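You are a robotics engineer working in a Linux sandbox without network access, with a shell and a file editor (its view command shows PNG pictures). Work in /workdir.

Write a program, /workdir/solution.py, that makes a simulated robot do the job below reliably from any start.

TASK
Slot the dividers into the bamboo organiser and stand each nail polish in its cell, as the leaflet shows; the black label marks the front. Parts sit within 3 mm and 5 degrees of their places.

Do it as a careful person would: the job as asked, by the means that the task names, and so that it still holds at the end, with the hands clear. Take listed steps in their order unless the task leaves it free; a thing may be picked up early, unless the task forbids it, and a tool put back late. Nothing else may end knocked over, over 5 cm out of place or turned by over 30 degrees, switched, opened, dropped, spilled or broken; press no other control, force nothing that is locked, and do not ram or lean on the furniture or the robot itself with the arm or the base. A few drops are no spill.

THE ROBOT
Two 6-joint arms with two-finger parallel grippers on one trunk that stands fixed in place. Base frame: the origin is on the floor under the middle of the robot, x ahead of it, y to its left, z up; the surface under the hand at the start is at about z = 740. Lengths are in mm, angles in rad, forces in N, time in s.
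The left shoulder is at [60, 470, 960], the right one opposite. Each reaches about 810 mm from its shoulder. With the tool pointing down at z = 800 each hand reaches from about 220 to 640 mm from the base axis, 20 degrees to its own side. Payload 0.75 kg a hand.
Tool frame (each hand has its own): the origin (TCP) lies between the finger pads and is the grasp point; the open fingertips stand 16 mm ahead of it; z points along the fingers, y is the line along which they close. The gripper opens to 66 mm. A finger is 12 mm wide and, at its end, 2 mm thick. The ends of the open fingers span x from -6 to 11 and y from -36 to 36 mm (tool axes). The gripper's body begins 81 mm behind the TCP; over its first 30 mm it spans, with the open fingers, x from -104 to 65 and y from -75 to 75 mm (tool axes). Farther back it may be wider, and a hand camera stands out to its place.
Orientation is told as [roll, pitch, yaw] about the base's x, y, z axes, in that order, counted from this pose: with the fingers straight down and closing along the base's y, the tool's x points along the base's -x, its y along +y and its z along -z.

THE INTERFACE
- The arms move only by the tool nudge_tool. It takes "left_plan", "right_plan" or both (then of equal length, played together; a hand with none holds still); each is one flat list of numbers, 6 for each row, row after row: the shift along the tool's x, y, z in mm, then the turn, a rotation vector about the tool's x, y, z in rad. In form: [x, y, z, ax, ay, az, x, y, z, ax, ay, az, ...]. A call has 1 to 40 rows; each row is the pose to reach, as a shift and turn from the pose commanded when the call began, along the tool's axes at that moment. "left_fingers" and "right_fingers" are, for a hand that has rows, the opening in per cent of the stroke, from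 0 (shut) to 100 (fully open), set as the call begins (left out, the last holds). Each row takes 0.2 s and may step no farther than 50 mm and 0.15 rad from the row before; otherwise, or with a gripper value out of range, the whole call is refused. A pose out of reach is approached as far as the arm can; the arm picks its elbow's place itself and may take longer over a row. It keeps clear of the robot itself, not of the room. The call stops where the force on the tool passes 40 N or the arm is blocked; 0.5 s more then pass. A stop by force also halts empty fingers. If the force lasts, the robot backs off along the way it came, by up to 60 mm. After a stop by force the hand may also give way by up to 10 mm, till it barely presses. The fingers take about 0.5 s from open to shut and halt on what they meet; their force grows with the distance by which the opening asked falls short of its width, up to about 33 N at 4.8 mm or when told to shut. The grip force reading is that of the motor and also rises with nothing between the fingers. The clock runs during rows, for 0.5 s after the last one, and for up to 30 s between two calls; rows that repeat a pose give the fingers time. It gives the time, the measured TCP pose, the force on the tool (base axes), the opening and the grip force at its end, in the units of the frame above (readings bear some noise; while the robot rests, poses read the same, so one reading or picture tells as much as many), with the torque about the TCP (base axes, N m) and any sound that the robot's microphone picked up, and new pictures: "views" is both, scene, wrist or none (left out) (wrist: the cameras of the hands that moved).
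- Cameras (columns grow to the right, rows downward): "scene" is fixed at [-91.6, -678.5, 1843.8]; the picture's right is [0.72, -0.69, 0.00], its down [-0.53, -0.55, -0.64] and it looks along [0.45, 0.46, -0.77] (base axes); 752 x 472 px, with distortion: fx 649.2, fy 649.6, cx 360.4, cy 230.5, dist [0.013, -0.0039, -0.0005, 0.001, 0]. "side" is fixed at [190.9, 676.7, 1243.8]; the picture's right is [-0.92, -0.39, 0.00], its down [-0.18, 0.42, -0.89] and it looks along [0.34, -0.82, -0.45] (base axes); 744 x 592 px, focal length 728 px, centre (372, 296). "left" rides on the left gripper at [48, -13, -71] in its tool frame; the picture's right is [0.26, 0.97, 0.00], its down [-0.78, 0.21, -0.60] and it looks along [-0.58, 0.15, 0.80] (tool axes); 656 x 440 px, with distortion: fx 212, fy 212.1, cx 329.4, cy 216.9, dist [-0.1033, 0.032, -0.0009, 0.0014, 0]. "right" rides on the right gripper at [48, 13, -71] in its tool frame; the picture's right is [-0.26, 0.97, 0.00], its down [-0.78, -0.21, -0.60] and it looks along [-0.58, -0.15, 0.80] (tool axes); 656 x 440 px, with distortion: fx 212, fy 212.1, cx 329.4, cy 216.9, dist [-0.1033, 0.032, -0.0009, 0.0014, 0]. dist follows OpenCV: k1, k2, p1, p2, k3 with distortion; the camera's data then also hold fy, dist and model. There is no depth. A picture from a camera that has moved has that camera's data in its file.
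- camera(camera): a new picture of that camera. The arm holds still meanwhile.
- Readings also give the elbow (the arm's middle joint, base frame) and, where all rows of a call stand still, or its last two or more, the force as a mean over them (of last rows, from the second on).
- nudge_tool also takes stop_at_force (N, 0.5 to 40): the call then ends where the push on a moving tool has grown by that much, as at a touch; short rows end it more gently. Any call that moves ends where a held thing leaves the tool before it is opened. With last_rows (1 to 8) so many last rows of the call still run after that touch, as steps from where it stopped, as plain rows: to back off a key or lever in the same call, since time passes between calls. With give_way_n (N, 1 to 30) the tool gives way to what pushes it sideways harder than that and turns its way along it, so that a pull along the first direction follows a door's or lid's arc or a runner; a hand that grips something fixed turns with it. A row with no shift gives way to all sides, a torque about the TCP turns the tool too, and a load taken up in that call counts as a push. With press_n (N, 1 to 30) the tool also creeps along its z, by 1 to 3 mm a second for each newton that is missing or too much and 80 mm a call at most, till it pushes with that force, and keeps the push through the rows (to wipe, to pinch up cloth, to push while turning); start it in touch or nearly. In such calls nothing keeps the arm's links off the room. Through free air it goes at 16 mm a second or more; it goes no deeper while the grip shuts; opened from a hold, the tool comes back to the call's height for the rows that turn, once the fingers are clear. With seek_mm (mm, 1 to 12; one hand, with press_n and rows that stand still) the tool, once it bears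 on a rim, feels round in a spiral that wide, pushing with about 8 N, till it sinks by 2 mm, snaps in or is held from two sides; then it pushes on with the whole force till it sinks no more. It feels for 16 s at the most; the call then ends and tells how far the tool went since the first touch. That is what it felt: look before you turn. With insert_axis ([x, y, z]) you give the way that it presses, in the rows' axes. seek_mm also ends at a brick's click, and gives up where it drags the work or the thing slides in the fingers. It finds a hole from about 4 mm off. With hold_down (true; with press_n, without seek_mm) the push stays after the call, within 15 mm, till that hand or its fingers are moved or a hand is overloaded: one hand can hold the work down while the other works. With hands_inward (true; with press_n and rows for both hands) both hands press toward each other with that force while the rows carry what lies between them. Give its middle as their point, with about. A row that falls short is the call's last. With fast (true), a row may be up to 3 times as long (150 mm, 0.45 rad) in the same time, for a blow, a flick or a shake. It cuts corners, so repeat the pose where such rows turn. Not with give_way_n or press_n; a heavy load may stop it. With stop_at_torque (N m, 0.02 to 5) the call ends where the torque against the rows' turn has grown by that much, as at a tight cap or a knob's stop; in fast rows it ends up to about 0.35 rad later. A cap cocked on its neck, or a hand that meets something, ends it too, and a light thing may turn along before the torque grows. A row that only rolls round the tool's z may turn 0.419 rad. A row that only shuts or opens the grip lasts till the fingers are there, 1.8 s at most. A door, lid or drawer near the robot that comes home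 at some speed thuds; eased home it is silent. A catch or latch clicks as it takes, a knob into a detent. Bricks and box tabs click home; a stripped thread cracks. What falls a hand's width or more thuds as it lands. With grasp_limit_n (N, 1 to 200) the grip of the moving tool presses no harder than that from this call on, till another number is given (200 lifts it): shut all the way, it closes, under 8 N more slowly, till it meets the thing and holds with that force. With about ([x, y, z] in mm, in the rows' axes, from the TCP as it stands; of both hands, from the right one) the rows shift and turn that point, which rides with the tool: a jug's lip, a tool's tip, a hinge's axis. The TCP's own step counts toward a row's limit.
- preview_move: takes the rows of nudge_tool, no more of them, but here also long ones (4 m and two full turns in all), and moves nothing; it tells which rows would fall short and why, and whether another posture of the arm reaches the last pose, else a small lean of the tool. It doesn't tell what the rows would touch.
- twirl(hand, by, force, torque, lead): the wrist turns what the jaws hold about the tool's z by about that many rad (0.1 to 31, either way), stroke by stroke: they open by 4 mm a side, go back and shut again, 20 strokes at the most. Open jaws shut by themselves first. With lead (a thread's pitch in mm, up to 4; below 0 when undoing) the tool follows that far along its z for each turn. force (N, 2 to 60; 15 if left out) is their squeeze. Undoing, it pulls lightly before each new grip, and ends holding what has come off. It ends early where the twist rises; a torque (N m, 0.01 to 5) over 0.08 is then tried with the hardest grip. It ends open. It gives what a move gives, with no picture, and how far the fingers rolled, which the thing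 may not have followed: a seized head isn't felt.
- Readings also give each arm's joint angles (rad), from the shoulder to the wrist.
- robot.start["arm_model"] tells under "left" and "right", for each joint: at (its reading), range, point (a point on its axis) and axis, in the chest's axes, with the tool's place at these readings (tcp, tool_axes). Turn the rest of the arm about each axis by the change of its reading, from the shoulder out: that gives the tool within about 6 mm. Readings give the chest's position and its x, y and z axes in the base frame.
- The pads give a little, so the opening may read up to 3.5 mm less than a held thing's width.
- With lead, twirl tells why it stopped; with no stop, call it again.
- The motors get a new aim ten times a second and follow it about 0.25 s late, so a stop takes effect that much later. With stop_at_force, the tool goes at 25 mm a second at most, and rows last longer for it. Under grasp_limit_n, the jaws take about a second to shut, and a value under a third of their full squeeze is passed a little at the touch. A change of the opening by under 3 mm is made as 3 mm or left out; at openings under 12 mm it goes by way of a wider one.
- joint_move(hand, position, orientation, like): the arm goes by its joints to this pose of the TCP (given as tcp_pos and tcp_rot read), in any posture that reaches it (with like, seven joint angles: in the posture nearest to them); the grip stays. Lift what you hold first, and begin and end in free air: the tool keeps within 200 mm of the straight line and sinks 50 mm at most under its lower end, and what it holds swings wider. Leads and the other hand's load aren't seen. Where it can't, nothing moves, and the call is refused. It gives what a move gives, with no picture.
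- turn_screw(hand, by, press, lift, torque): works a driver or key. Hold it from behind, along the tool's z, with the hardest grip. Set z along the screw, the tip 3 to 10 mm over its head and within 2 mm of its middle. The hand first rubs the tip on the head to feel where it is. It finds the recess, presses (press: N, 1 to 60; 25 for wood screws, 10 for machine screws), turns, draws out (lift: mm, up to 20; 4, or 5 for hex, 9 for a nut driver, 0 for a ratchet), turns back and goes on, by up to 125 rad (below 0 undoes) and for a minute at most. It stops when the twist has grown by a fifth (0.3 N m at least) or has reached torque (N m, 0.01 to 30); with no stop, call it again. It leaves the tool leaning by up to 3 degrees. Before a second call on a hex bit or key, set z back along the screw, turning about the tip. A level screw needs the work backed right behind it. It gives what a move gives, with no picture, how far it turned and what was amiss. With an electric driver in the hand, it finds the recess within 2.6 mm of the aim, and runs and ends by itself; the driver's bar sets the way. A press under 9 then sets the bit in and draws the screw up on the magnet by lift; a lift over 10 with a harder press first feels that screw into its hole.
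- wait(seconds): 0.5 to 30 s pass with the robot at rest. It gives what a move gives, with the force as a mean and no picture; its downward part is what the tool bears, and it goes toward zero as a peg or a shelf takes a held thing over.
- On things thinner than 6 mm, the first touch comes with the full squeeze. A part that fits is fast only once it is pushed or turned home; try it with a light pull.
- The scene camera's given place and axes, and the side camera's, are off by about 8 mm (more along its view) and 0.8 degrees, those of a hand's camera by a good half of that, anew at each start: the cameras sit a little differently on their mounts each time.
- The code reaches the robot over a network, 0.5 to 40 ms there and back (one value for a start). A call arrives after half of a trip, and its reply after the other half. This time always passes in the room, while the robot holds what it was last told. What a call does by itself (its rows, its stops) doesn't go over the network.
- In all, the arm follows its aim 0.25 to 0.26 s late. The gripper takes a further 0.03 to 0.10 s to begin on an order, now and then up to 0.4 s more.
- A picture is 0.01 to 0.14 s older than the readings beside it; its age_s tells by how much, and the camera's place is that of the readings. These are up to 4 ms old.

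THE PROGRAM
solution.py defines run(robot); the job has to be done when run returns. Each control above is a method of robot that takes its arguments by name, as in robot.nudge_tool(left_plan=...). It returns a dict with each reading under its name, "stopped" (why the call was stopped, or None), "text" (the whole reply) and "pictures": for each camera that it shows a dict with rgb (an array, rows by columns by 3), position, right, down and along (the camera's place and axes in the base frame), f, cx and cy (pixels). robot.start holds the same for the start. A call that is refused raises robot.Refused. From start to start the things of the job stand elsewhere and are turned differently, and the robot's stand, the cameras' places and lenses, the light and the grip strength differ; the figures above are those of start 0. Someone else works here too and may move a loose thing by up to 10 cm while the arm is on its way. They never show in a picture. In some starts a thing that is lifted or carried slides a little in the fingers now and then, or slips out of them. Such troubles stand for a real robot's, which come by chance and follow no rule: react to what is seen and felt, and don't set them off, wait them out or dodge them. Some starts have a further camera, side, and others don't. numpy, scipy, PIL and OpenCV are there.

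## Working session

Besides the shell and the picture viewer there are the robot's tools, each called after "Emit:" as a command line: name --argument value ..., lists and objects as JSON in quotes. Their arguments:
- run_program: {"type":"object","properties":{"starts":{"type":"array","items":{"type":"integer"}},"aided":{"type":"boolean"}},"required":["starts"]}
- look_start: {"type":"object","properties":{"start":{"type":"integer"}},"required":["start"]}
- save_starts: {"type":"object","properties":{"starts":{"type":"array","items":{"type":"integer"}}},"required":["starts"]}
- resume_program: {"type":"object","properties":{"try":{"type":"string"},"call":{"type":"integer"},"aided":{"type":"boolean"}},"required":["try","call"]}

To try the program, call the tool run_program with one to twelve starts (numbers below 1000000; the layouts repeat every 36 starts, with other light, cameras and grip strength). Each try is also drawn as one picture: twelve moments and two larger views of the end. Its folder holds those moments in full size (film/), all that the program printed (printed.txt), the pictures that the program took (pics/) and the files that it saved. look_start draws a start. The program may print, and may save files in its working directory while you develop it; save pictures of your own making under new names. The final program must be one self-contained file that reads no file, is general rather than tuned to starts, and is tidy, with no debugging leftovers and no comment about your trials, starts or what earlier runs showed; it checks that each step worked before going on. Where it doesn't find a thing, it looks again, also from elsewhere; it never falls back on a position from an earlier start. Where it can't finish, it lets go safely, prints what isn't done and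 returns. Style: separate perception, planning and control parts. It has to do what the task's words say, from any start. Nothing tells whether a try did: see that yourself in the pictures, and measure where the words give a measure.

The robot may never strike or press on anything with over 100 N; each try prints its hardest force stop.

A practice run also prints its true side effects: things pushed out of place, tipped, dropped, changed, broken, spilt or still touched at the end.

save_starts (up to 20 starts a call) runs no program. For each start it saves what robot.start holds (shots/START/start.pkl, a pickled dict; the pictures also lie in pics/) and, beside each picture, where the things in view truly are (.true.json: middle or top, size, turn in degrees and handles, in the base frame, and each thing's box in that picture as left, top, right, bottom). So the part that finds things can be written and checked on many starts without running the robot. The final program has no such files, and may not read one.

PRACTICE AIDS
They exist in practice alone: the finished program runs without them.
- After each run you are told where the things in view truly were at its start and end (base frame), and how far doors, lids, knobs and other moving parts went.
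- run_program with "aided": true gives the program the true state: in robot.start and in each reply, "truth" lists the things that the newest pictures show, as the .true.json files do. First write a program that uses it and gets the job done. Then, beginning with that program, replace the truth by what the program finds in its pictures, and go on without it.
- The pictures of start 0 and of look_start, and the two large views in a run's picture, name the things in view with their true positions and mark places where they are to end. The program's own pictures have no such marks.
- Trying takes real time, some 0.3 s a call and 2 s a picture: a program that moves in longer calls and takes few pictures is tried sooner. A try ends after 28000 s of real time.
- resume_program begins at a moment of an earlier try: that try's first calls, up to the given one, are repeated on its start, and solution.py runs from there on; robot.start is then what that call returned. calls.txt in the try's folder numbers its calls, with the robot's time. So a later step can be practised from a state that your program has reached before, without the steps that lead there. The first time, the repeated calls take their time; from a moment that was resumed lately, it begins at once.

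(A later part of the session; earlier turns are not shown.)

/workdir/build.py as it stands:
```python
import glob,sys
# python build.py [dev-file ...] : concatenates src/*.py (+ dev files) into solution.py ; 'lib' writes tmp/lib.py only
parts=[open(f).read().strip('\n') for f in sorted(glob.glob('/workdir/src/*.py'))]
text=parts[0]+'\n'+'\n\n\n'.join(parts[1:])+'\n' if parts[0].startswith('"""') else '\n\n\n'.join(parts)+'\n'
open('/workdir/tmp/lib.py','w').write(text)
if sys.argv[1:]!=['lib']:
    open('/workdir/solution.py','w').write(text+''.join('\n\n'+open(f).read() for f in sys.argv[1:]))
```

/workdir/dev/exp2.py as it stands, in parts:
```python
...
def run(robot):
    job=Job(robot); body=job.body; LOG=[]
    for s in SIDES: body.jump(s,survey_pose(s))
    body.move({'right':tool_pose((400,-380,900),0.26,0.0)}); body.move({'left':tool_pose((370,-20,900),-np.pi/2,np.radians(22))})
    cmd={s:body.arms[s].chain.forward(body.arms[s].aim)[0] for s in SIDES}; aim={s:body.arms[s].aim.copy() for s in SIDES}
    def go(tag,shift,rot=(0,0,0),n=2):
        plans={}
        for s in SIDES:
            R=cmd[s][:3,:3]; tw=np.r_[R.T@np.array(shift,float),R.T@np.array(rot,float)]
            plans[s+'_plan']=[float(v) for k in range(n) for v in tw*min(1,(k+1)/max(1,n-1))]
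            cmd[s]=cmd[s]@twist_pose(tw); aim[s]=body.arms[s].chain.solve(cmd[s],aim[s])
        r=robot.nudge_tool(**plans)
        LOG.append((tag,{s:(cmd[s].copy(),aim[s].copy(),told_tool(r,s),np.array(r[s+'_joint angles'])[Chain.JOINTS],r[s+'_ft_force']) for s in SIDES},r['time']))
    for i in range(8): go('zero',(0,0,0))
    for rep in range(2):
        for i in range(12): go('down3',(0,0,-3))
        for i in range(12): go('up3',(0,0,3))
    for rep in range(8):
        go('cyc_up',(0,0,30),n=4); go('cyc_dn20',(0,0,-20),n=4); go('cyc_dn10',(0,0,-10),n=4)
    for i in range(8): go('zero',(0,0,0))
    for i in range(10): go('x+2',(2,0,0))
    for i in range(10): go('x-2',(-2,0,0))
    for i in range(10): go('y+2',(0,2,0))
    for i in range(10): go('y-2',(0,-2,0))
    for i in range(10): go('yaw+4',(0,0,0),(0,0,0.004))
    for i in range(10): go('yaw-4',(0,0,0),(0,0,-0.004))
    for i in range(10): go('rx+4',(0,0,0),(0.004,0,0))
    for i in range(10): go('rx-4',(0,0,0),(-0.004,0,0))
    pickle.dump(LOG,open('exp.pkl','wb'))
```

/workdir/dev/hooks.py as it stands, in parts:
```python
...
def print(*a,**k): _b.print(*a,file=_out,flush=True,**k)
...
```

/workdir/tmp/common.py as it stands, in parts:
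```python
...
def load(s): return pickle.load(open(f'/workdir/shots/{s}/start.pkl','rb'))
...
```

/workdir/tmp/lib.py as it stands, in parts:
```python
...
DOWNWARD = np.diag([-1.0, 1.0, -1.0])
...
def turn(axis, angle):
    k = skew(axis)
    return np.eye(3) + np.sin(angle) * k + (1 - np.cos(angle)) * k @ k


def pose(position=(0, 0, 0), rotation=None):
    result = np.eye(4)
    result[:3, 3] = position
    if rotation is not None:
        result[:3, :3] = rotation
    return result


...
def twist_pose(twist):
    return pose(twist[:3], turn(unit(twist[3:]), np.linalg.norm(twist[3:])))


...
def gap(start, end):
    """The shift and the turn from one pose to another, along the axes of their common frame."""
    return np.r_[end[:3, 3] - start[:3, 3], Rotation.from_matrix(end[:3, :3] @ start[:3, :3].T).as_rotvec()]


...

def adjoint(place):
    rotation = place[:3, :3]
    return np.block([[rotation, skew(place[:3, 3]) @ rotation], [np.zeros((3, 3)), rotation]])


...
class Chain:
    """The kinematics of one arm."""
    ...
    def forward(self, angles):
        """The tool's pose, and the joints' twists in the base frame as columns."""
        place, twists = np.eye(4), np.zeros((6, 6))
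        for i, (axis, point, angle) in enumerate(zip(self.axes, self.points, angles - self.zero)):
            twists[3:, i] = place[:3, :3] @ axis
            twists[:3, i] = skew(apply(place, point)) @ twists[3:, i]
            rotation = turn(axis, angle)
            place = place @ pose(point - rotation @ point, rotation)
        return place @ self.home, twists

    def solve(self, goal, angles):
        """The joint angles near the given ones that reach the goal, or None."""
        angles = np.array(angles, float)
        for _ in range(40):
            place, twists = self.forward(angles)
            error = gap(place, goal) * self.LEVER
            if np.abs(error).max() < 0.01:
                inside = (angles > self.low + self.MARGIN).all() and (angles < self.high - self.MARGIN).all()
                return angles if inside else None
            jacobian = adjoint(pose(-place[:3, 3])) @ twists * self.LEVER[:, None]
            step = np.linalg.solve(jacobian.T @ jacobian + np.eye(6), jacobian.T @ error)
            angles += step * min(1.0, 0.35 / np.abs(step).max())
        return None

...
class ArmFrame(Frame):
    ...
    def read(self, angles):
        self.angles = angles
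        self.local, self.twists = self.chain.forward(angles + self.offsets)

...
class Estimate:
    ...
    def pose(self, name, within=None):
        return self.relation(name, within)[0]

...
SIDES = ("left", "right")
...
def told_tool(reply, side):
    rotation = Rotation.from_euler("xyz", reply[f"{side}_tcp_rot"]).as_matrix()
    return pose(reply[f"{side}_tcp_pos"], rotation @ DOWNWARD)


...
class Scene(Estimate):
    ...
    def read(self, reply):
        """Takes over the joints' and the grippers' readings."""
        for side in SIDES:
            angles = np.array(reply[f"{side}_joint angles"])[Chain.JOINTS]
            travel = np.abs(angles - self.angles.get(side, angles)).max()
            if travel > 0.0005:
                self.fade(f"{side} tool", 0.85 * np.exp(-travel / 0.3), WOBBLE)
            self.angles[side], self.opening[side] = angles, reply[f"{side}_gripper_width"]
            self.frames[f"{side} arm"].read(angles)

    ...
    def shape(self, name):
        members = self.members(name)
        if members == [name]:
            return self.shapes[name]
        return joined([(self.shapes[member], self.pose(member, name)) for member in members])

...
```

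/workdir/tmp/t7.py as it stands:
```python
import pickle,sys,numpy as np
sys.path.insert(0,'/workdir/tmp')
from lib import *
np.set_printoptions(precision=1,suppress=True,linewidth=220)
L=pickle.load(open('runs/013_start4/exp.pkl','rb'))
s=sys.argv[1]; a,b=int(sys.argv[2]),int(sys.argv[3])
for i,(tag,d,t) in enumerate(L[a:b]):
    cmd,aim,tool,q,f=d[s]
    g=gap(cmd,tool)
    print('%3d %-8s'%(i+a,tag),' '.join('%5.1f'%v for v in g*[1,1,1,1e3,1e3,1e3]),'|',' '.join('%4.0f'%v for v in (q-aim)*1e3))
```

```bash
cd /workdir && python tmp/t7.py right 6 34; python tmp/t7.py right 86 170 | cut -c1-90
```

```text
  6 zero      -1.9  -0.2  -2.3  -3.5   6.3  -1.5 |    1    3    6   -2   -1    5
  7 zero      -1.9  -0.2  -2.4  -3.5   6.3  -1.5 |    1    3    6   -2   -1    5
  8 down3     -1.1  -0.3  -0.1  -3.0   4.4  -1.5 |    1   -0    2   -2    3    5
  9 down3     -1.1  -0.1  -0.5  -2.2   1.5  -1.5 |    1   -1    4   -2   -0    5
 10 down3     -0.8  -0.0  -0.5  -3.0   4.4  -1.5 |    1    1    1   -2    4    5
 11 down3     -0.5  -0.2  -0.8  -2.5   2.5  -1.5 |    1    3    1   -2    1    3
 12 down3      0.1   0.1  -1.3  -2.5   2.5  -1.5 |    0    4   -1   -2   -1    3
 13 down3     -0.4  -0.6  -1.0  -2.5   2.5  -1.5 |    0    1    1   -2   -0    2
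 14 down3     -0.8  -0.9  -0.5  -2.5   2.5  -1.5 |    0   -0    3   -2    2    2
 15 down3     -2.1  -1.0  -1.5  -2.5   2.5  -1.5 |    0   -1    8   -0   -2    2
 16 down3     -1.5  -0.9  -0.8  -2.5   2.5  -1.5 |    0   -0    5   -0   -1    2
 17 down3     -1.4  -0.8  -0.6  -2.5   2.5  -1.5 |    0   -1    3   -0    0    2
 18 down3     -1.5  -0.7   0.3  -2.5   2.5  -1.5 |    0   -1    4   -0    3    2
 19 down3     -1.0  -0.5  -0.6  -0.3   2.0  -1.5 |    0   -2    3   -0    1    2
 20 up3       -1.6  -0.9  -3.5  -1.1   4.9  -1.5 |    0    5    7   -0   -8    2
 21 up3       -3.3  -1.3  -6.5  -3.6  14.6  -1.5 |    0   11   10   -0   -7    2
 22 up3       -5.5  -1.2  -9.3  -5.9  23.3   0.5 |    0   17   12   -0   -6    2
 23 up3       -5.9  -1.5 -11.0  -7.7  30.0   0.5 |    0   23   13   -0   -4    2
 24 up3       -6.2  -1.5 -12.6  -9.8  37.8   0.5 |    0   29   12   -0   -3    2
 25 up3       -6.8  -1.7 -13.8 -10.1  38.7   0.5 |    1   29   13   -0   -3    2
 26 up3       -7.1  -1.8 -13.6 -10.1  38.7   0.5 |    1   30   13   -0   -3    2
 27 up3       -6.2  -1.5 -14.1 -11.5  40.4   0.5 |    1   33   11   -0   -2    2
 28 up3       -6.1  -1.4 -13.3 -11.5  40.4   0.5 |    1   31   12   -0    1    2
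 29 up3       -5.2  -1.5 -13.0 -10.1  38.7   0.5 |    0   32    7    0    1    2
 30 up3       -5.6  -1.1 -13.1 -10.1  38.7   0.5 |    1   31   10    0    0    2
 31 up3       -6.0  -1.5 -13.7 -10.1  38.7   0.5 |    1   29   13    0   -3    2
 32 down3     -5.8  -1.4 -10.4  -9.5  36.8   0.5 |    1   24    9    0    5    2
 33 down3     -3.6  -0.6  -7.5  -6.5  25.2   0.5 |    1   18    4    0    5    2
 86 zero      -1.7   0.6  -1.9  -1.6   6.8  -1.5 |    3    3    2    0    0    5
 87 zero      -1.7   0.6  -2.1  -1.6   6.8  -1.5 |    3    3    2    0    0    5
 88 x+2       -3.8   0.4  -2.5  -2.6  10.7  -0.5 |    5    0   10    0   -2    6
 89 x+2       -5.7   0.3  -4.9  -3.9  15.5  -1.5 |    4    2   15    0   -4    6
 90 x+2       -5.4   0.9  -4.5  -2.9  11.7  -1.5 |    6    0   16    0   -4    7
 91 x+2       -5.0   0.8  -4.5  -2.9  11.7  -1.5 |    6   -0   17    0   -6    7
 92 x+2       -4.9   0.5  -4.0  -2.9  11.7  -1.5 |    5   -1   15    0   -4    7
 93 x+2       -4.6   0.3  -4.7  -2.9  11.7  -1.5 |    5    1   15    0   -5    6
 94 x+2       -4.9   0.7  -4.2  -2.9  11.7  -1.5 |    4    1   16    0   -4    7
 95 x+2       -4.4   0.9  -3.8  -2.9  11.7  -1.5 |    5    0   14    0   -3    7
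 96 x+2       -4.9   1.1  -4.4  -2.9  11.7  -1.5 |    6    2   15    0   -5    8
 97 x+2       -4.6   0.5  -4.2  -4.3  13.3  -1.5 |    5    1   14    0   -2    6
 98 x-2       -2.5   0.5  -4.2  -4.3  13.3  -1.5 |    4    9    6    0    1    5
 99 x-2       -0.9   0.4  -4.5  -4.3  13.3  -1.5 |    2   14    0    0    3    4
100 x-2       -2.3  -0.2  -7.4  -5.7  22.3  -1.5 |    1   20    2    0    1    2
101 x-2       -2.0  -0.0  -9.2  -5.9  23.3  -1.5 |    2   24    1    0    1    1
102 x-2       -2.9  -0.3 -10.7  -9.2  31.7  -1.5 |    1   29    1    0    3    3
103 x-2       -1.9  -0.0 -11.7  -9.7  33.6  -1.5 |    2   33   -0    0    1    1
104 x-2       -1.9  -0.0 -10.9  -9.2  31.7  -1.5 |    1   33   -3    0    3    2
105 x-2       -0.8  -0.0 -10.7  -9.2  31.7  -1.5 |    1   36   -7    0    5    1
106 x-2       -1.0  -0.5 -10.7  -9.2  31.7  -1.5 |   -0   34   -6    0    4    1
107 x-2       -0.8  -0.3 -11.2  -9.2  31.7  -1.5 |    0   36   -5    0    2    2
108 y+2       -2.2  -0.8 -11.1  -9.2  31.7   0.5 |   -0   33   -1   -0    2   -1
109 y+2       -2.8  -1.0 -10.9  -9.2  31.7   0.5 |   -0   30    1   -0    1   -1
110 y+2       -3.5  -1.0 -11.3  -7.7  30.0   0.5 |    1   28    5   -0   -1   -1
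111 y+2       -3.9  -1.6 -10.9  -9.7  29.5   0.6 |   -0   27    7   -0   -2   -1
112 y+2       -4.7  -1.6 -11.1  -9.7  29.5   0.6 |    0   25   10   -0   -2    1
113 y+2       -5.0  -2.3 -11.0 -10.2  31.5  -1.4 |   -1   22   12   -1   -1    0
114 y+2       -5.2  -2.0 -10.1  -9.7  29.5   0.6 |   -2   20   12   -1    0    0
115 y+2       -5.1  -2.1  -9.5  -9.4  28.5   0.6 |   -2   18   12   -1   -0   -1
116 y+2       -5.1  -3.0  -9.5  -9.4  28.5   0.6 |   -3   17   13   -1   -1   -3
117 y+2       -5.4  -2.6  -9.1  -8.9  26.6   0.6 |   -2   15   15   -1   -2   -2
118 y-2       -5.2  -0.5  -8.9  -8.9  26.6   0.6 |    4   17   12   -1   -1    4
119 y-2       -4.7   0.1  -8.7  -8.9  26.6   0.6 |    4   18    9   -1   -0    6
120 y-2       -4.1   0.1  -8.5  -8.4  24.7   0.6 |    3   20    7   -1    0    5
121 y-2       -3.2  -0.3  -8.6  -8.4  24.7  -1.4 |    2   22    5   -1    1    3
122 y-2       -2.5  -0.6  -8.8  -8.4  24.7  -1.4 |    0   23    3   -0    2    2
123 y-2       -2.3  -0.3  -8.6  -8.4  24.7  -1.4 |    1   25    0   -0    2    2
124 y-2       -2.4  -0.3  -8.9  -6.9  27.1  -1.5 |    3   24   -1   -0    3    3
125 y-2       -2.3   0.2  -9.0  -6.9  27.1  -1.5 |    4   26   -1   -0    1    3
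126 y-2       -1.9   0.6  -8.9  -6.9  27.1  -1.5 |    3   28   -3   -0    2    4
127 y-2       -1.8   0.9  -9.2  -6.9  27.1  -1.5 |    3   29   -3    0    2    5
128 yaw+4     -1.9   0.8  -9.3  -7.5  29.1  -5.5 |    3   27   -3    0    2    9
129 yaw+4     -2.0  -0.5  -9.4  -7.7  29.0  -0.5 |    0   27   -1    0    2    3
130 yaw+4     -2.2  -0.6  -9.5  -7.5  28.0  -6.5 |    0   27   -1    0    2    7
131 yaw+4     -2.3  -0.6  -9.5  -7.7  28.0  -1.5 |    0   27    0    0    2    2
132 yaw+4     -2.1  -0.6  -9.5  -7.4  27.0  -5.5 |    0   27    0    0    0    6
133 yaw+4     -1.9  -0.5  -9.6  -6.0  25.3  -4.5 |    0   27    0    0   -1    4
134 yaw+4     -2.1  -0.5  -9.7  -6.1  25.3  -8.5 |    0   26    2    1   -1    8
135 yaw+4     -2.3  -0.2  -9.7  -5.2  25.6  -7.6 |    1   26    2    1   -3    6
136 yaw+4     -2.4  -0.2  -9.7  -5.4  25.5  -6.6 |    1   26    2    1   -3    5
137 yaw+4     -2.6  -0.0  -9.8  -6.5  25.2  -2.5 |    1   26    4    1   -3    4
138 yaw-4     -2.4   0.1 -10.0  -6.1  24.3   1.5 |    1   26    4    1   -5    0
139 yaw-4     -4.0  -0.5 -10.0  -7.3  32.3  -1.6 |    1   26    4    1    4    3
140 yaw-4     -3.8  -0.4  -9.8  -7.3  32.3   3.4 |    1   24    4    1    2   -3
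141 yaw-4     -3.6  -0.3  -9.8  -6.5  30.4   0.4 |    1   24    4    0    2    0
142 yaw-4     -3.6  -0.3  -9.7  -6.5  30.4   4.4 |    1   24    4    0    2   -3
143 yaw-4     -3.6  -0.5  -9.5  -7.1  29.2   5.5 |    1   24    4    0    0   -3
144 yaw-4     -3.6  -0.5  -9.5  -7.0  29.2   9.5 |    1   24    6    0    0   -7
145 yaw-4     -3.4  -0.5  -9.5  -5.4  27.6   9.4 |    1   24    6    0   -1   -8
146 yaw-4     -3.1  -0.4  -9.5  -6.8  26.1   1.5 |    1   24    6    0   -3   -0
147 yaw-4     -3.2  -0.4  -9.5  -6.8  26.1   4.5 |    1   22    6    0   -3   -4
148 rx+4      -3.2  -0.5  -9.5 -10.8  26.1   4.6 |    4   23    5   -3   -1    0
149 rx+4      -3.3  -0.5  -9.5 -14.8  26.1   4.6 |    6   23    4   -8   -0    5
150 rx+4      -3.4  -0.2  -9.4  -6.8  28.3  -2.7 |    1   24    5    1   -1    4
151 rx+4      -3.4  -0.2  -9.4 -10.3  26.4  -2.6 |    3   24    4   -3    0    9
152 rx+4      -3.3  -0.1  -9.3 -14.3  26.4  -2.5 |    5   25    3   -7    3   13
153 rx+4      -2.4   0.6  -9.2  -8.8  25.8  -2.7 |    7   25    2   -3   -1    9
154 rx+4      -3.5   0.7  -9.8 -10.5  28.5  -1.7 |    7   24    4   -3    1   11
155 rx+4      -3.8   0.4  -9.7 -14.5  28.5  -1.7 |    7   24    3   -8    2   11
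156 rx+4      -3.2   0.2  -9.9 -10.7  26.4   0.2 |    4   25    4   -4   -1    6
157 rx+4      -3.6  -0.0  -9.8 -12.8  26.9   0.3 |    7   25    3   -9   -0   10
158 rx-4      -3.6  -0.2  -9.8  -8.8  26.9   0.2 |    4   25    6   -4   -3    6
159 rx-4      -3.6  -0.2  -9.8  -4.8  26.9   0.2 |    2   23    7    0   -4    1
160 rx-4      -3.3  -0.5  -9.8  -5.6  25.6   0.2 |   -0   23    8   -0   -5   -0
161 rx-4      -3.2  -0.4  -9.6  -1.6  25.6   0.1 |   -0   22    8    4   -7   -5
162 rx-4      -3.1  -0.5  -9.6  -1.2  23.6   0.2 |   -2   22    9    6   -8   -4
163 rx-4      -3.1  -0.6  -9.5  -2.0  22.3   0.2 |   -2   21   10    4   -9   -5
164 rx-4      -3.6  -0.6  -9.4  -7.5  22.9  -1.6 |    1   21    9   -1   -6    4
165 rx-4      -3.6  -0.5  -9.3  -6.4  22.2  -3.6 |    1   20    9   -1   -7    4
166 rx-4      -3.6  -0.5  -9.3  -2.4  22.2  -3.6 |   -1   20   10    4   -8   -1
167 rx-4      -5.0  -1.2  -8.5  -8.4  28.8  -3.5 |    0   19    9    0    2    3
```

```bash
cd /workdir
cat > tmp/t8.py <<'EOF'
import pickle,sys,numpy as np
sys.path.insert(0,'/workdir/tmp')
from lib import *
np.set_printoptions(precision=2,suppress=True,linewidth=220)
for run in ('007_start4','009_start4'):
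    d=pickle.load(open('runs/%s/log.pkl'%run,'rb')); st=d['start']
    chest=pose(st["chest position"], np.array(st["chest axes"]).T)
    for s in SIDES:
        ch=Chain(st['arm_model'][s],chest); G=[];Q=[]
        for k,kw,o in d['log']:
            if s+'_tcp_pos' in o:
                q=np.array(o[s+'_joint angles'])[Chain.JOINTS]
                G.append(gap(ch.forward(q)[0],told_tool(o,s))*[1,1,1,1e3,1e3,1e3]);Q.append(q)
        G=np.array(G); print(run,s,len(G),'mean',G.mean(0),'sd',G.std(0),'step sd',np.diff(G,axis=0).std(0)/1.41)
EOF
python tmp/t8.py
```

```text
007_start4 left 243 mean [ 0.08 -0.06 -0.17  0.05  0.13 -0.24] sd [0.28 0.29 0.37 1.   1.05 1.07] step sd [0.27 0.25 0.34 0.93 0.98 1.01]
007_start4 right 243 mean [ 0.03 -0.06 -0.12  0.17  0.08  0.25] sd [0.28 0.24 0.33 0.98 1.07 1.16] step sd [0.19 0.19 0.3  0.73 0.85 0.97]
009_start4 left 31 mean [ 0.03 -0.03 -0.23  0.18  0.14 -0.29] sd [0.38 0.35 0.34 0.85 0.85 1.1 ] step sd [0.33 0.29 0.35 0.81 0.93 0.92]
009_start4 right 31 mean [-0.01 -0.07 -0.24  0.22  0.44  0.38] sd [0.24 0.21 0.34 0.76 1.12 1.16] step sd [0.19 0.19 0.27 0.66 0.8  0.99]
```

```bash
cd /workdir && python - <<'EOF'
import re
p='src/10_geometry.py'; s=open(p).read()
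s=s.replace('''def adjoint(place):''','''def turn_about(point, axis, angle):
    rotation = turn(axis, angle)
    return pose(point - rotation @ point, rotation)


def adjoint(place):''')
s=s.replace('''            rotation = turn(axis, angle)
            place = place @ pose(point - rotation @ point, rotation)
''','''            place = place @ turn_about(point, axis, angle)
''')
s=s.replace('''    def solve(self, goal, angles):''','''    def refine(self, angles, position):
        """Coarse joint readings, changed as little as brings the tool to a finely read position."""
        place, twists = self.forward(angles)
        return angles + np.linalg.pinv((adjoint(pose(-place[:3, 3])) @ twists)[:3]) @ (position - place[:3, 3])

    def solve(self, goal, angles):''')
open(p,'w').write(s)
p='src/50_scene.py'; s=open(p).read()
s=s.replace('''            angles = np.array(reply[f"{side}_joint angles"])[Chain.JOINTS]
''','''            angles = self.chains[side].refine(np.array(reply[f"{side}_joint angles"])[Chain.JOINTS], reply[f"{side}_tcp_pos"])
''')
s=s.replace("if travel > 0.0005:","if travel > 0.002:")
open(p,'w').write(s)
EOF
python build.py lib; cat > tmp/t8.py <<'EOF'
import pickle,sys,numpy as np
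sys.path.insert(0,'/workdir/tmp')
from lib import *
np.set_printoptions(precision=2,suppress=True,linewidth=220)
for run in ('007_start4',):
    d=pickle.load(open('runs/%s/log.pkl'%run,'rb')); st=d['start']
    chest=pose(st["chest position"], np.array(st["chest axes"]).T)
    for s in SIDES:
        ch=Chain(st['arm_model'][s],chest); G=[];Q=[]
        for k,kw,o in d['log']:
            if s+'_tcp_pos' in o:
                q=np.array(o[s+'_joint angles'])[Chain.JOINTS]; q2=ch.refine(q,o[s+'_tcp_pos'])
                G.append(gap(ch.forward(q2)[0],told_tool(o,s))*[1,1,1,1e3,1e3,1e3]);Q.append((q2-q)*1e3)
        G=np.array(G); print(run,s,len(G),'mean',G.mean(0),'sd',G.std(0),np.std(Q,axis=0),np.abs(Q).max(0))
    print({k:v for k,v in d['log'][5][2].items() if k not in('truth',)})
    print(st['arm_model']['left']['range'])
    print([ (i,o['stopped'],o['text'][:400]) for i,(k,kw,o) in enumerate(d['log']) if o.get('stopped')][:3])
EOF
python tmp/t8.py
```

```text
007_start4 left 243 mean [ 0.   -0.   -0.    0.05  0.15 -0.32] sd [0.   0.   0.   0.79 0.8  0.92] [0.58 0.6  0.51 0.21 0.47 0.  ] [1.41 1.87 1.55 0.7  1.81 0.  ]
007_start4 right 243 mean [ 0.    0.   -0.    0.32 -0.08  0.38] sd [0.   0.   0.   0.87 0.85 0.99] [0.59 0.59 0.54 0.22 0.43 0.  ] [1.85 2.15 1.74 0.8  1.47 0.  ]
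{'stopped': None, 'text': "time: 12.3\nleft_tcp_pos: [518.2, 97.7, 820.5]\nleft_tcp_rot: [-0.011, -0.132, 0.012]\nleft_ft_force: [2.9, -3.9, 5.0]\nleft_wrist_torque: [0.19, 0.23, 0.01]\nleft_gripper_width: 38.0\nleft_grasp_force: 0.1\nleft_joint angles: [0.709, 0.939, 0.0, 0.867, -0.084, 1.229, 0.745]\nleft_elbow: [271.1, 289.2, 1089.0]\nright_tcp_pos: [516.5, -170.3, 826.9]\nright_tcp_rot: [0.019, -0.211, -0.063]\nright_ft_force: [3.5, 2.4, 4.4]\nright_wrist_torque: [-0.16, 0.23, -0.08]\nright_gripper_width: 38.0\nright_grasp_force: 0.0\nright_joint angles: [0.625, 0.705, 0.0, 1.307, -0.145, 0.962, 0.757]\nright_elbow: [254.1, -329.8, 1149.9]\nleft joints allow a turn about the tool's z of: [3.665, -2.269]\nright joints allow a turn about the tool's z of: [2.269, -3.665]\nchest position: [-0.1, 0.0, 960.1]\nchest axes: [[1.0, 0.0, 0.0], [0.0, 1.0, 0.0], [0.0, 0.0, 1.0]]", 'time': 12.3, 'left_tcp_pos': [518.2, 97.7, 820.5], 'left_tcp_rot': [-0.011, -0.132, 0.012], 'left_ft_force': [2.9, -3.9, 5.0], 'left_wrist_torque': [0.19, 0.23, 0.01], 'left_gripper_width': 38.0, 'left_grasp_force': 0.1, 'left_joint angles': [0.709, 0.939, 0.0, 0.867, -0.084, 1.229, 0.745], 'left_elbow': [271.1, 289.2, 1089.0], 'right_tcp_pos': [516.5, -170.3, 826.9], 'right_tcp_rot': [0.019, -0.211, -0.063], 'right_ft_force': [3.5, 2.4, 4.4], 'right_wrist_torque': [-0.16, 0.23, -0.08], 'right_gripper_width': 38.0, 'right_grasp_force': 0.0, 'right_joint angles': [0.625, 0.705, 0.0, 1.307, -0.145, 0.962, 0.757], 'right_elbow': [254.1, -329.8, 1149.9], "left joints allow a turn about the tool's z of": [3.665, -2.269], "right joints allow a turn about the tool's z of": [2.269, -3.665], 'chest position': [-0.1, 0.0, 960.1], 'chest axes': [[1.0, 0.0, 0.0], [0.0, 1.0, 0.0], [0.0, 0.0, 1.0]]}
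[[-3.05433, 3.05433], [-1.81514, 1.22173], [0.0, 0.0], [0.03491, 3.10669], [-3.05433, 3.05433], [-1.8326, 2.19911], [-3.05433, 3.05433]]
[(141, 'stopped in row 6 (left hand): the force on the tool passed its limit at 45 N (the readings are from after the stop); the commanded pose is now the measured one', 'time: 323.3\nleft_tcp_pos: [304.4, 12.0, 829.2]\nleft_tcp_rot: [-0.021, -0.162, -0.04]\nleft_ft_force: [0.2, 2.2, 5.6]\nleft_wrist_torque: [-0.17, 0.05, -0.05]\nleft_gripper_width: 4.0\nleft_grasp_force: 21.8\nleft_joint angles: [1.131, 0.661, 0.0, 1.372, -0.157, 1.019, 1.166]\nleft_elbow: [158.1, 260.9, 1160.1]\nright_tcp_pos: [385.6, -195.4, 973.7]\nright_tcp_rot: [0.059, -0.922, 1.843]\nright_ft_force: [-'), (227, 'stopped in row 4 (right hand): the force on the tool passed its limit at 40 N (the readings are from after the stop); the commanded pose is now the measured one', 'time: 557.8\nleft_tcp_pos: [492.4, 282.6, 983.2]\nleft_tcp_rot: [0.068, -1.015, -1.967]\nleft_ft_force: [1.0, 0.1, 0.1]\nleft_wrist_torque: [0.0, 0.09, -0.12]\nleft_gripper_width: 66.0\nleft_grasp_force: 0.0\nleft_joint angles: [0.054, 0.531, 0.0, 1.381, 0.965, 1.602, -2.04]\nleft_elbow: [263.1, 458.9, 1189.1]\nright_tcp_pos: [404.6, 95.4, 849.5]\nright_tcp_rot: [0.018, -0.511, 0.957]\nright_ft_force: [-6.0,'), (311, 'stopped in row 5 (right hand): the held thing left the tool; the commanded pose is now the measured one', 'time: 722.6\nleft_tcp_pos: [464.5, 84.6, 972.9]\nleft_tcp_rot: [0.019, -0.997, -1.923]\nleft_ft_force: [-2.9, 1.5, 0.1]\nleft_wrist_torque: [-0.08, 0.05, -0.02]\nleft_gripper_width: 66.0\nleft_grasp_force: 0.1\nleft_joint angles: [0.459, 0.628, 0.0, 1.234, 1.038, 1.309, -1.765]\nleft_elbow: [261.1, 370.1, 1168.0]\nright_tcp_pos: [463.3, -259.4, 908.4]\nright_tcp_rot: [0.007,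 -0.387, 0.435]\nright_ft_force: [')]
```

```bash
cd /workdir && cat runs/009_start4/dbg.txt | cut -c1-200; cat tmp/rp.py; cat tmp/dbg.py; cat tmp/mont.py
```

```text
[0] t=0 survey
   [4] left : orgr 0.95/379 s0.9 orgr 0.95/379 s1.6 orgr 0.95/379 s1.9 orgr 0.64/353 s1.3 orgr 0.94/378 s3.6 orgr 0.95/379 s1.2 rack 0.92/927 s1.1 rack 0.92/927 s1 
   [5] right: orgr 0.99/435 s1.8 redd 1.00/33 s1.0 redd 0.94/33 s2.8 orae 0.90/39 s1.1 orae 0.00/40 s4.3 orae 0.07/20 s1.2 yelw 0.93/45 s0.9 gren 0.76/29 s1.3 gren 
[5] t=4 slide
   [7] left : orgr 0.97/291 s1.1 
   [8] right: orgr 0.99/244 s2.4 
   [18] left : orgr 0.95/333 s1.5 
   [19] right: orgr 0.94/301 s2.0 
[19] t=30 take_divider divider 2
   [21] left : rack 0.96/1349 s2.0 
[25] t=46 put_divider divider 2
   [27] left : orgr 0.91/430 s1.8 div2 1.00/134 s1.8 | div2 true-est [-0.3 -1.2  0.1] tilt 4
   [28] right: orgr 0.84/344 s0.7 div2 0.71/104 s0.8 | div2 true-est [-0.4 -1.5  0.2] tilt 4
   hover 3.3 [0.7  1.84] [ 6.33 23.86] [-4.0, 6.6, 2.2]
   [31] left : orgr 0.91/427 s1.0 div2 0.99/135 s0.9 | div2 true-est [ 0.1 -0.8  0.9] tilt 4
   hover 2.96 [ 0.82 -0.22] [ 7.77 24.6 ] [2.0, -2.3, 0.6]
   [32] right: orgr 0.83/336 s0.8 div2 0.70/109 s0.4 | div2 true-est [ 0.1 -0.9  0.9] tilt 4
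   hover -0.39 [-0.76 -1.05] [ 2.58 16.67] [-0.9, 1.3, 4.0]
   hover 2.73 [1.11 2.68] [ 5.61 22.77] [7.5, -11.5, -4.4]
   hover 1.49 [0.58 1.02] [ 5.79 21.63] [9.8, -13.3, -5.8]
   hover 0.78 [0.01 0.61] [ 5.29 20.9 ] [13.8, -19.9, -3.3]
   dip -0.39 [-1.48 -1.41] [-8.19  6.11] [-4.4, 7.6, 3.0]
   [38] right: orgr 0.81/341 s0.8 div2 0.72/109 s0.7 | div2 true-est [-0.1 -0.7  0.4] tilt 3
      seen 0.14 [-1.32 -2.79] [-9.06  5.17] [-4.4, 7.6, 3.0]
   [39] left : orgr 0.91/390 s1.7 div2 0.99/134 s1.6 | div2 true-est [ 0.2 -0.7  1. ] tilt 3
   push -0.59 [-1.42 -2.38] [-7.05  9.51] [13.1, -20.7, -5.3]
   [41] right: orgr 0.82/341 s0.5 div2 0.74/105 s0.4 | div2 true-est [ 0.  -0.6  0.7] tilt 4
      seen -0.35 [-1.33 -2.72] [-8.1  10.64] [13.1, -20.7, -5.3]
   [42] left : orgr 0.88/401 s0.8 div2 1.00/134 s1.1 | div2 true-est [ 0.2 -0.5  0.8] tilt 4
   level 0.4 [0.9  2.19] [-6.79 -5.66] [-13.2, 19.0, 0.9]
   [44] right: orgr 0.81/334 s0.5 div2 0.73/104 s1.8 | div2 true-est [ 0.5 -1.7  0.8] tilt 2
      seen 1.23 [-0.01  3.42] [-12.18   0.17] [-13.2, 19.0, 0.9]
   [45] left : orgr 0.90/376 s1.1 div2 0.97/137 s1.3 | div2 true-est [ 0.6 -1.1  1. ] tilt 2
   down 6.6 [1.98 4.06] [-27.91 -21.58] [-11.3, 17.4, 14.8]
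   [47] right: orgr 0.82/328 s1.5 div2 0.56/97 s3.1 | div2 true-est [2.3 1.7 3. ] tilt 9
      seen 8.58 [0.71 5.22] [-42.43  -1.23] [-11.3, 17.4, 14.8]
   [48] left : orgr 0.96/337 s3.8 div2 0.94/141 s3.1 | div2 true-est [ 2.4 -1.7 15.1] tilt 9
   [51] right: orgr 0.75/383 s0.3 div2 0.73/121 s5.2 | div2 true-est [ 1.9 -3.7  3.9] tilt 9
   seated 4.97 [0.42 6.5 ] [-41.83   0.08] [9.3, -12.6, -3.2]
   [52] left : orgr 0.81/442 s1.1 div2 0.89/263 s5.9 | div2 true-est [-0.  -2.6  1.1] tilt 9
Not done: not seated
calls 52 looks 21 real 63 cpu 8
# replay helper: restores the scene at a look of a run
import sys, pickle, json, glob, copy
sys.path.insert(0,'/workdir/tmp')
from lib import *
import lib
from dbg import *
np.set_printoptions(precision=2,suppress=True,linewidth=200)
class Run:
    def __init__(s,name):
        s.dir=glob.glob('/workdir/runs/%s*'%name)[0]; s.d=pickle.load(open(s.dir+'/log.pkl','rb'))
        s.looks={l[0]:l for l in s.d['looks']}; s.order=[l[0] for l in s.d['looks']]
        s.files=sorted(f for f in glob.glob(s.dir+'/pics/*.png') if not f.split('/')[-1].startswith('000'))
    def pic(s,f):
        p=json.load(open(f[:-4]+'.json')); p['rgb']=cv2.imread(f)[:,:,::-1].copy(); return p
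    def start(s):
        st=dict(s.d['start']); st['pictures']={f.split('_')[-1][:-4]:s.pic(f) for f in sorted(glob.glob(s.dir+'/pics/000_*.png'))}; return st
    def picture(s,n): return s.pic(s.files[s.order.index(n)])
    def truth(s,n): return s.d['log'][n-1][2].get('truth')
    def scene(s,n):
        sc=Scene(s.start()); _,cam,frames,cov,angles,opening,shapes=s.looks[n][:7]
        sc.frames={}
        for k,(v,t) in frames.items():
            f=object.__new__(getattr(lib,t)); f.__dict__.update(v)
            if t=='ArmFrame': f.chain=sc.chains[k.split()[0]]
            sc.frames[k]=f
        sc.covariance=cov.astype(float); sc.angles=dict(angles); sc.opening=dict(opening)
        sc.shapes={k:(ORGANISER if k=='organiser' else BottleShape(k) if k in CELLS else DIVIDERS[DIVIDER_KINDS[k]]) for k in shapes}
        return sc,sc.view(s.picture(n),cam)
import cv2, numpy as np
def draw(view, fits, scale=1, text=''):
    im = view.rgb[:, :, ::-1].astype(np.uint8).copy()
    cs,_=cv2.findContours(1-view.free,cv2.RETR_LIST,cv2.CHAIN_APPROX_NONE); cv2.drawContours(im,cs,-1,(255,0,255),1)
    im = cv2.resize(im, None, fx=scale, fy=scale, interpolation=cv2.INTER_CUBIC)
    for f in fits:
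        if not hasattr(f,'pixels'): continue
        for p, g in zip(f.pixels, f.good):
            cv2.circle(im, tuple(int(round(16*v)) for v in (p + 0.5) * scale - 0.5), 12 if scale<2 else 18, (255, 0, 0) if g else (0, 0, 255), -1, cv2.LINE_AA, 4)
    cv2.putText(im,text,(5,im.shape[0]-8),0,0.55,(0,255,255),1,cv2.LINE_AA)
    return im
def sheet(ims,cols,path='/workdir/tmp/a.png',scale=1):
    h=max(i.shape[0] for i in ims); w=max(i.shape[1] for i in ims)
    ims=[cv2.copyMakeBorder(i,0,h-i.shape[0],0,w-i.shape[1],0) for i in ims]
    while len(ims)%cols: ims.append(np.zeros_like(ims[0]))
    im=np.vstack([np.hstack(ims[i:i+cols]) for i in range(0,len(ims),cols)])
    cv2.imwrite(path,cv2.resize(im,None,fx=scale,fy=scale,interpolation=cv2.INTER_AREA) if scale!=1 else im)
import sys, cv2, numpy as np, os
# usage: mont.py cols scale files...
cols=int(sys.argv[1]); sc=float(sys.argv[2]); fs=sys.argv[3:]
ims=[]
for f in fs:
    im=cv2.imread(f); im=cv2.resize(im,None,fx=sc,fy=sc,interpolation=cv2.INTER_CUBIC if sc>1 else cv2.INTER_AREA)
    cv2.putText(im,os.path.basename(f)[:-4],(5,18),0,0.6,(0,0,255),2); ims.append(im)
h=max(i.shape[0] for i in ims); w=max(i.shape[1] for i in ims)
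ims=[cv2.copyMakeBorder(i,0,h-i.shape[0],0,w-i.shape[1],0) for i in ims]
while len(ims)%cols: ims.append(np.zeros_like(ims[0]))
cv2.imwrite('/workdir/tmp/a.png',np.vstack([np.hstack(ims[i:i+cols]) for i in range(0,len(ims),cols)]))
```

```bash
cd /workdir && ls runs/012_start4 runs/013_start4 && cat > tmp/t9.py <<'EOF'
import pickle,sys,numpy as np
sys.path.insert(0,'/workdir/tmp')
from lib import *
np.set_printoptions(precision=2,suppress=True,linewidth=220)
st=pickle.load(open('runs/009_start4/log.pkl','rb'))['start']
chest=pose(st["chest position"], np.array(st["chest axes"]).T)
L=pickle.load(open('runs/012_start4/exp.pkl','rb'))
for s in SIDES:
    ch=Chain(st['arm_model'][s],chest)
    aims=np.array([l[s][2] for l in L]); q=np.array([l[s][3] for l in L]); pre=np.array([l[s][0] for l in L])
    # wrist-only rotation residual, expressed as a base rotation vector
    way=np.zeros(6); W=[]
    for a,b in zip(pre,aims):
        way=np.where(np.abs(b-a)>1e-6,np.sign(b-a),way); W.append(way)
    W=np.array(W); res=q-aims
    for j in range(6):
        A=np.c_[np.ones(len(W)),W[:,j]]; res[:,j]-=A@np.linalg.lstsq(A,res[:,j],rcond=None)[0]
    print(s,'res sd',res.std(0)*1e3)
    P=[ch.forward(a)[0] for a in aims]
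    reps={'rpy':np.array([Rotation.from_matrix(p[:3,:3]@DOWNWARD).as_euler('xyz') for p in P]),
          'rpyraw':np.array([Rotation.from_matrix(p[:3,:3]).as_euler('xyz') for p in P]),
          'quat':np.array([Rotation.from_matrix(p[:3,:3]).as_quat(canonical=True) for p in P]),
          'rv':np.array([Rotation.from_matrix(p[:3,:3]).as_rotvec() for p in P]),
          'rvd':np.array([Rotation.from_matrix(p[:3,:3]@DOWNWARD).as_rotvec() for p in P]),
          'mat':np.array([p[:3,:3].ravel() for p in P]),
          'pos':np.array([p[:3,3] for p in P])/200,'q':aims}
    rw=res[:,[0,2,3,4,5]]/res[:,[0,2,3,4,5]].std(0)
    for k,v in reps.items():
        out=[]
        for c in range(v.shape[1]):
            per=np.geomspace(0.002,0.03,1500)
            pw=(np.abs(np.exp(2j*np.pi*v[None,:,c]/per[:,None])@rw)**2).max(1)/len(v)
            out.append('%.4f(%.0f)'%(per[pw.argmax()],pw.max()))
        print('  ',k,*out)
EOF
python tmp/t9.py
```

```text
runs/012_start4:
calls.txt
exp.pkl
film
film.png
pics
printed.txt
solution.py

runs/013_start4:
calls.txt
exp.pkl
film
film.png
pics
printed.txt
solution.py
left res sd [1.46 8.23 4.94 2.86 4.43 3.19]
   rpy 0.0101(8) 0.0023(6) 0.0029(6)
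   rpyraw 0.0102(9) 0.0023(6) 0.0029(6)
   quat 0.0039(6) 0.0073(7) 0.0211(7) 0.0088(6)
   rv 0.0023(6) 0.0029(6) 0.0035(7)
   rvd 0.0020(8) 0.0199(7) 0.0125(9)
   mat 0.0031(6) 0.0022(4) 0.0054(5) 0.0022(4) 0.0048(7) 0.0025(6) 0.0030(5) 0.0091(9) 0.0022(5)
   pos 0.0093(7) 0.0024(6) 0.0180(8)
   q 0.0034(5) 0.0028(7) 0.0070(11) 0.0040(21) 0.0040(6) 0.0052(12)
right res sd [2.28 2.76 3.05 3.75 3.44 5.06]
   rpy 0.0024(6) 0.0212(6) 0.0061(6)
   rpyraw 0.0025(7) 0.0212(6) 0.0061(6)
   quat 0.0300(6) 0.0020(4) 0.0060(8) 0.0160(6)
   rv 0.0032(8) 0.0243(6) 0.0167(9)
   rvd 0.0122(8) 0.0029(12) 0.0023(8)
   mat 0.0023(4) 0.0048(8) 0.0029(6) 0.0030(7) 0.0189(6) 0.0040(5) 0.0070(7) 0.0023(7) 0.0130(10)
   pos 0.0041(8) 0.0035(6) 0.0058(11)
   q 0.0035(5) 0.0094(5) 0.0110(5) 0.0022(6) 0.0140(6) 0.0066(5)
```

```bash
cd /workdir && python - <<'EOF'
s=open('dev/exp2.py').read()
s=s.replace("def go(tag,shift,rot=(0,0,0),n=2):","def go(tag,shift,rot=(0,0,0),n=2,kick=0):")
s=s.replace("            cmd[s]=cmd[s]@twist_pose(tw);","            if kick: plans[s+'_plan']=[float(v) for v in tw+np.r_[R.T@Z*kick,0,0,0]]+plans[s+'_plan']\n            cmd[s]=cmd[s]@twist_pose(tw);")
a=s.index("    for i in range(8): go('zero'"); b=s.index("    pickle.dump")
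s=s[:a]+'''    for i in range(4): go('down3',(0,0,-4))
    for kick in (3,8):
        for i in range(9): go('yaw+k%d'%kick,(0,0,0),(0,0,0.003),kick=kick)
        for i in range(9): go('yaw-k%d'%kick,(0,0,0),(0,0,-0.003),kick=kick)
        for i in range(9): go('rx+k%d'%kick,(0,0,0),(0.003,0,0),kick=kick)
        for i in range(9): go('rx-k%d'%kick,(0,0,0),(-0.003,0,0),kick=kick)
    pickle.dump(LOG,open('exp.pkl','wb'))
'''
open('dev/exp3.py','w').write(s)
EOF
python build.py dev/exp3.py; sed -i 's/runs\/013_start4/runs\/%s_start4/; s/exp.pkl.,.rb.))/exp.pkl'"'"'%sys.argv[4],'"'"'rb'"'"'))/' tmp/t7.py; head -6 tmp/t7.py
```

```text
import pickle,sys,numpy as np
sys.path.insert(0,'/workdir/tmp')
from lib import *
np.set_printoptions(precision=1,suppress=True,linewidth=220)
L=pickle.load(open('runs/%s_start4/exp.pkl'%sys.argv[4],'rb'))
s=sys.argv[1]; a,b=int(sys.argv[2]),int(sys.argv[3])
```

Emit:
run_program --starts '[4]'

```text
start 4: the program ran to its end; ended at 96 s after 80 calls; force stops 0; side effects: none; picture: runs/014_start4/film.png
truly, at the start (base frame, mm): long divider middle [568.0, 340.0, 765.0], turned -5.0 degrees; long divider middle [562.0, 274.0, 765.0], turned -5.0 degrees; long divider middle [557.0, 209.0, 765.0], turned -5.0 degrees; short divider middle [571.0, 373.0, 765.0], turned -5.0 degrees; short divider middle [565.0, 307.0, 765.0], turned -5.0 degrees; short divider middle [560.0, 242.0, 765.0], turned -5.0 degrees; short divider middle [554.0, 176.0, 765.0], turned -5.0 degrees; nail polish bottle middle [592.0, -337.0, 784.0], turned -90.0 degrees; nail polish bottle middle [528.0, -263.0, 784.0], turned -90.0 degrees; nail polish bottle middle [464.0, -337.0, 784.0], turned -90.0 degrees; nail polish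 bottle middle [656.0, -263.0, 784.0], turned -90.0 degrees; nail polish bottle middle [464.0, -263.0, 784.0], turned -90.0 degrees; nail polish bottle middle [528.0, -337.0, 784.0], turned -90.0 degrees; nail polish bottle middle [592.0, -263.0, 784.0], turned -90.0 degrees; bamboo organiser middle [540.0, -40.0, 763.0], turned -90.0 degrees; white tray middle [560.0, -300.0, 745.0], turned -90.0 degrees
truly, at the end (base frame, mm): long divider middle [568.0, 340.0, 765.0], turned -5.0 degrees; long divider middle [562.0, 274.0, 765.0], turned -5.0 degrees; long divider middle [557.0, 209.0, 765.0], turned -5.0 degrees; short divider middle [571.0, 373.0, 765.0], turned -5.0 degrees; short divider middle [565.0, 307.0, 765.0], turned -5.0 degrees; short divider middle [560.0, 242.0, 765.0], turned -5.0 degrees; short divider middle [554.0, 176.0, 765.0], turned -5.0 degrees; nail polish bottle middle [592.0, -337.0, 784.0], turned -90.0 degrees; nail polish bottle middle [528.0, -263.0, 784.0], turned -90.0 degrees; nail polish bottle middle [464.0, -337.0, 784.0], turned -90.0 degrees; nail polish bottle middle [656.0, -263.0, 784.0], turned -90.0 degrees; nail polish bottle middle [464.0, -263.0, 784.0], turned -90.0 degrees; nail polish bottle middle [528.0, -337.0, 784.0], turned -90.0 degrees; nail polish bottle middle [592.0, -263.0, 784.0], turned -90.0 degrees; bamboo organiser middle [540.0, -40.0, 763.0], turned -90.0 degrees; white tray middle [560.0, -300.0, 745.0], turned -90.0 degrees
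```

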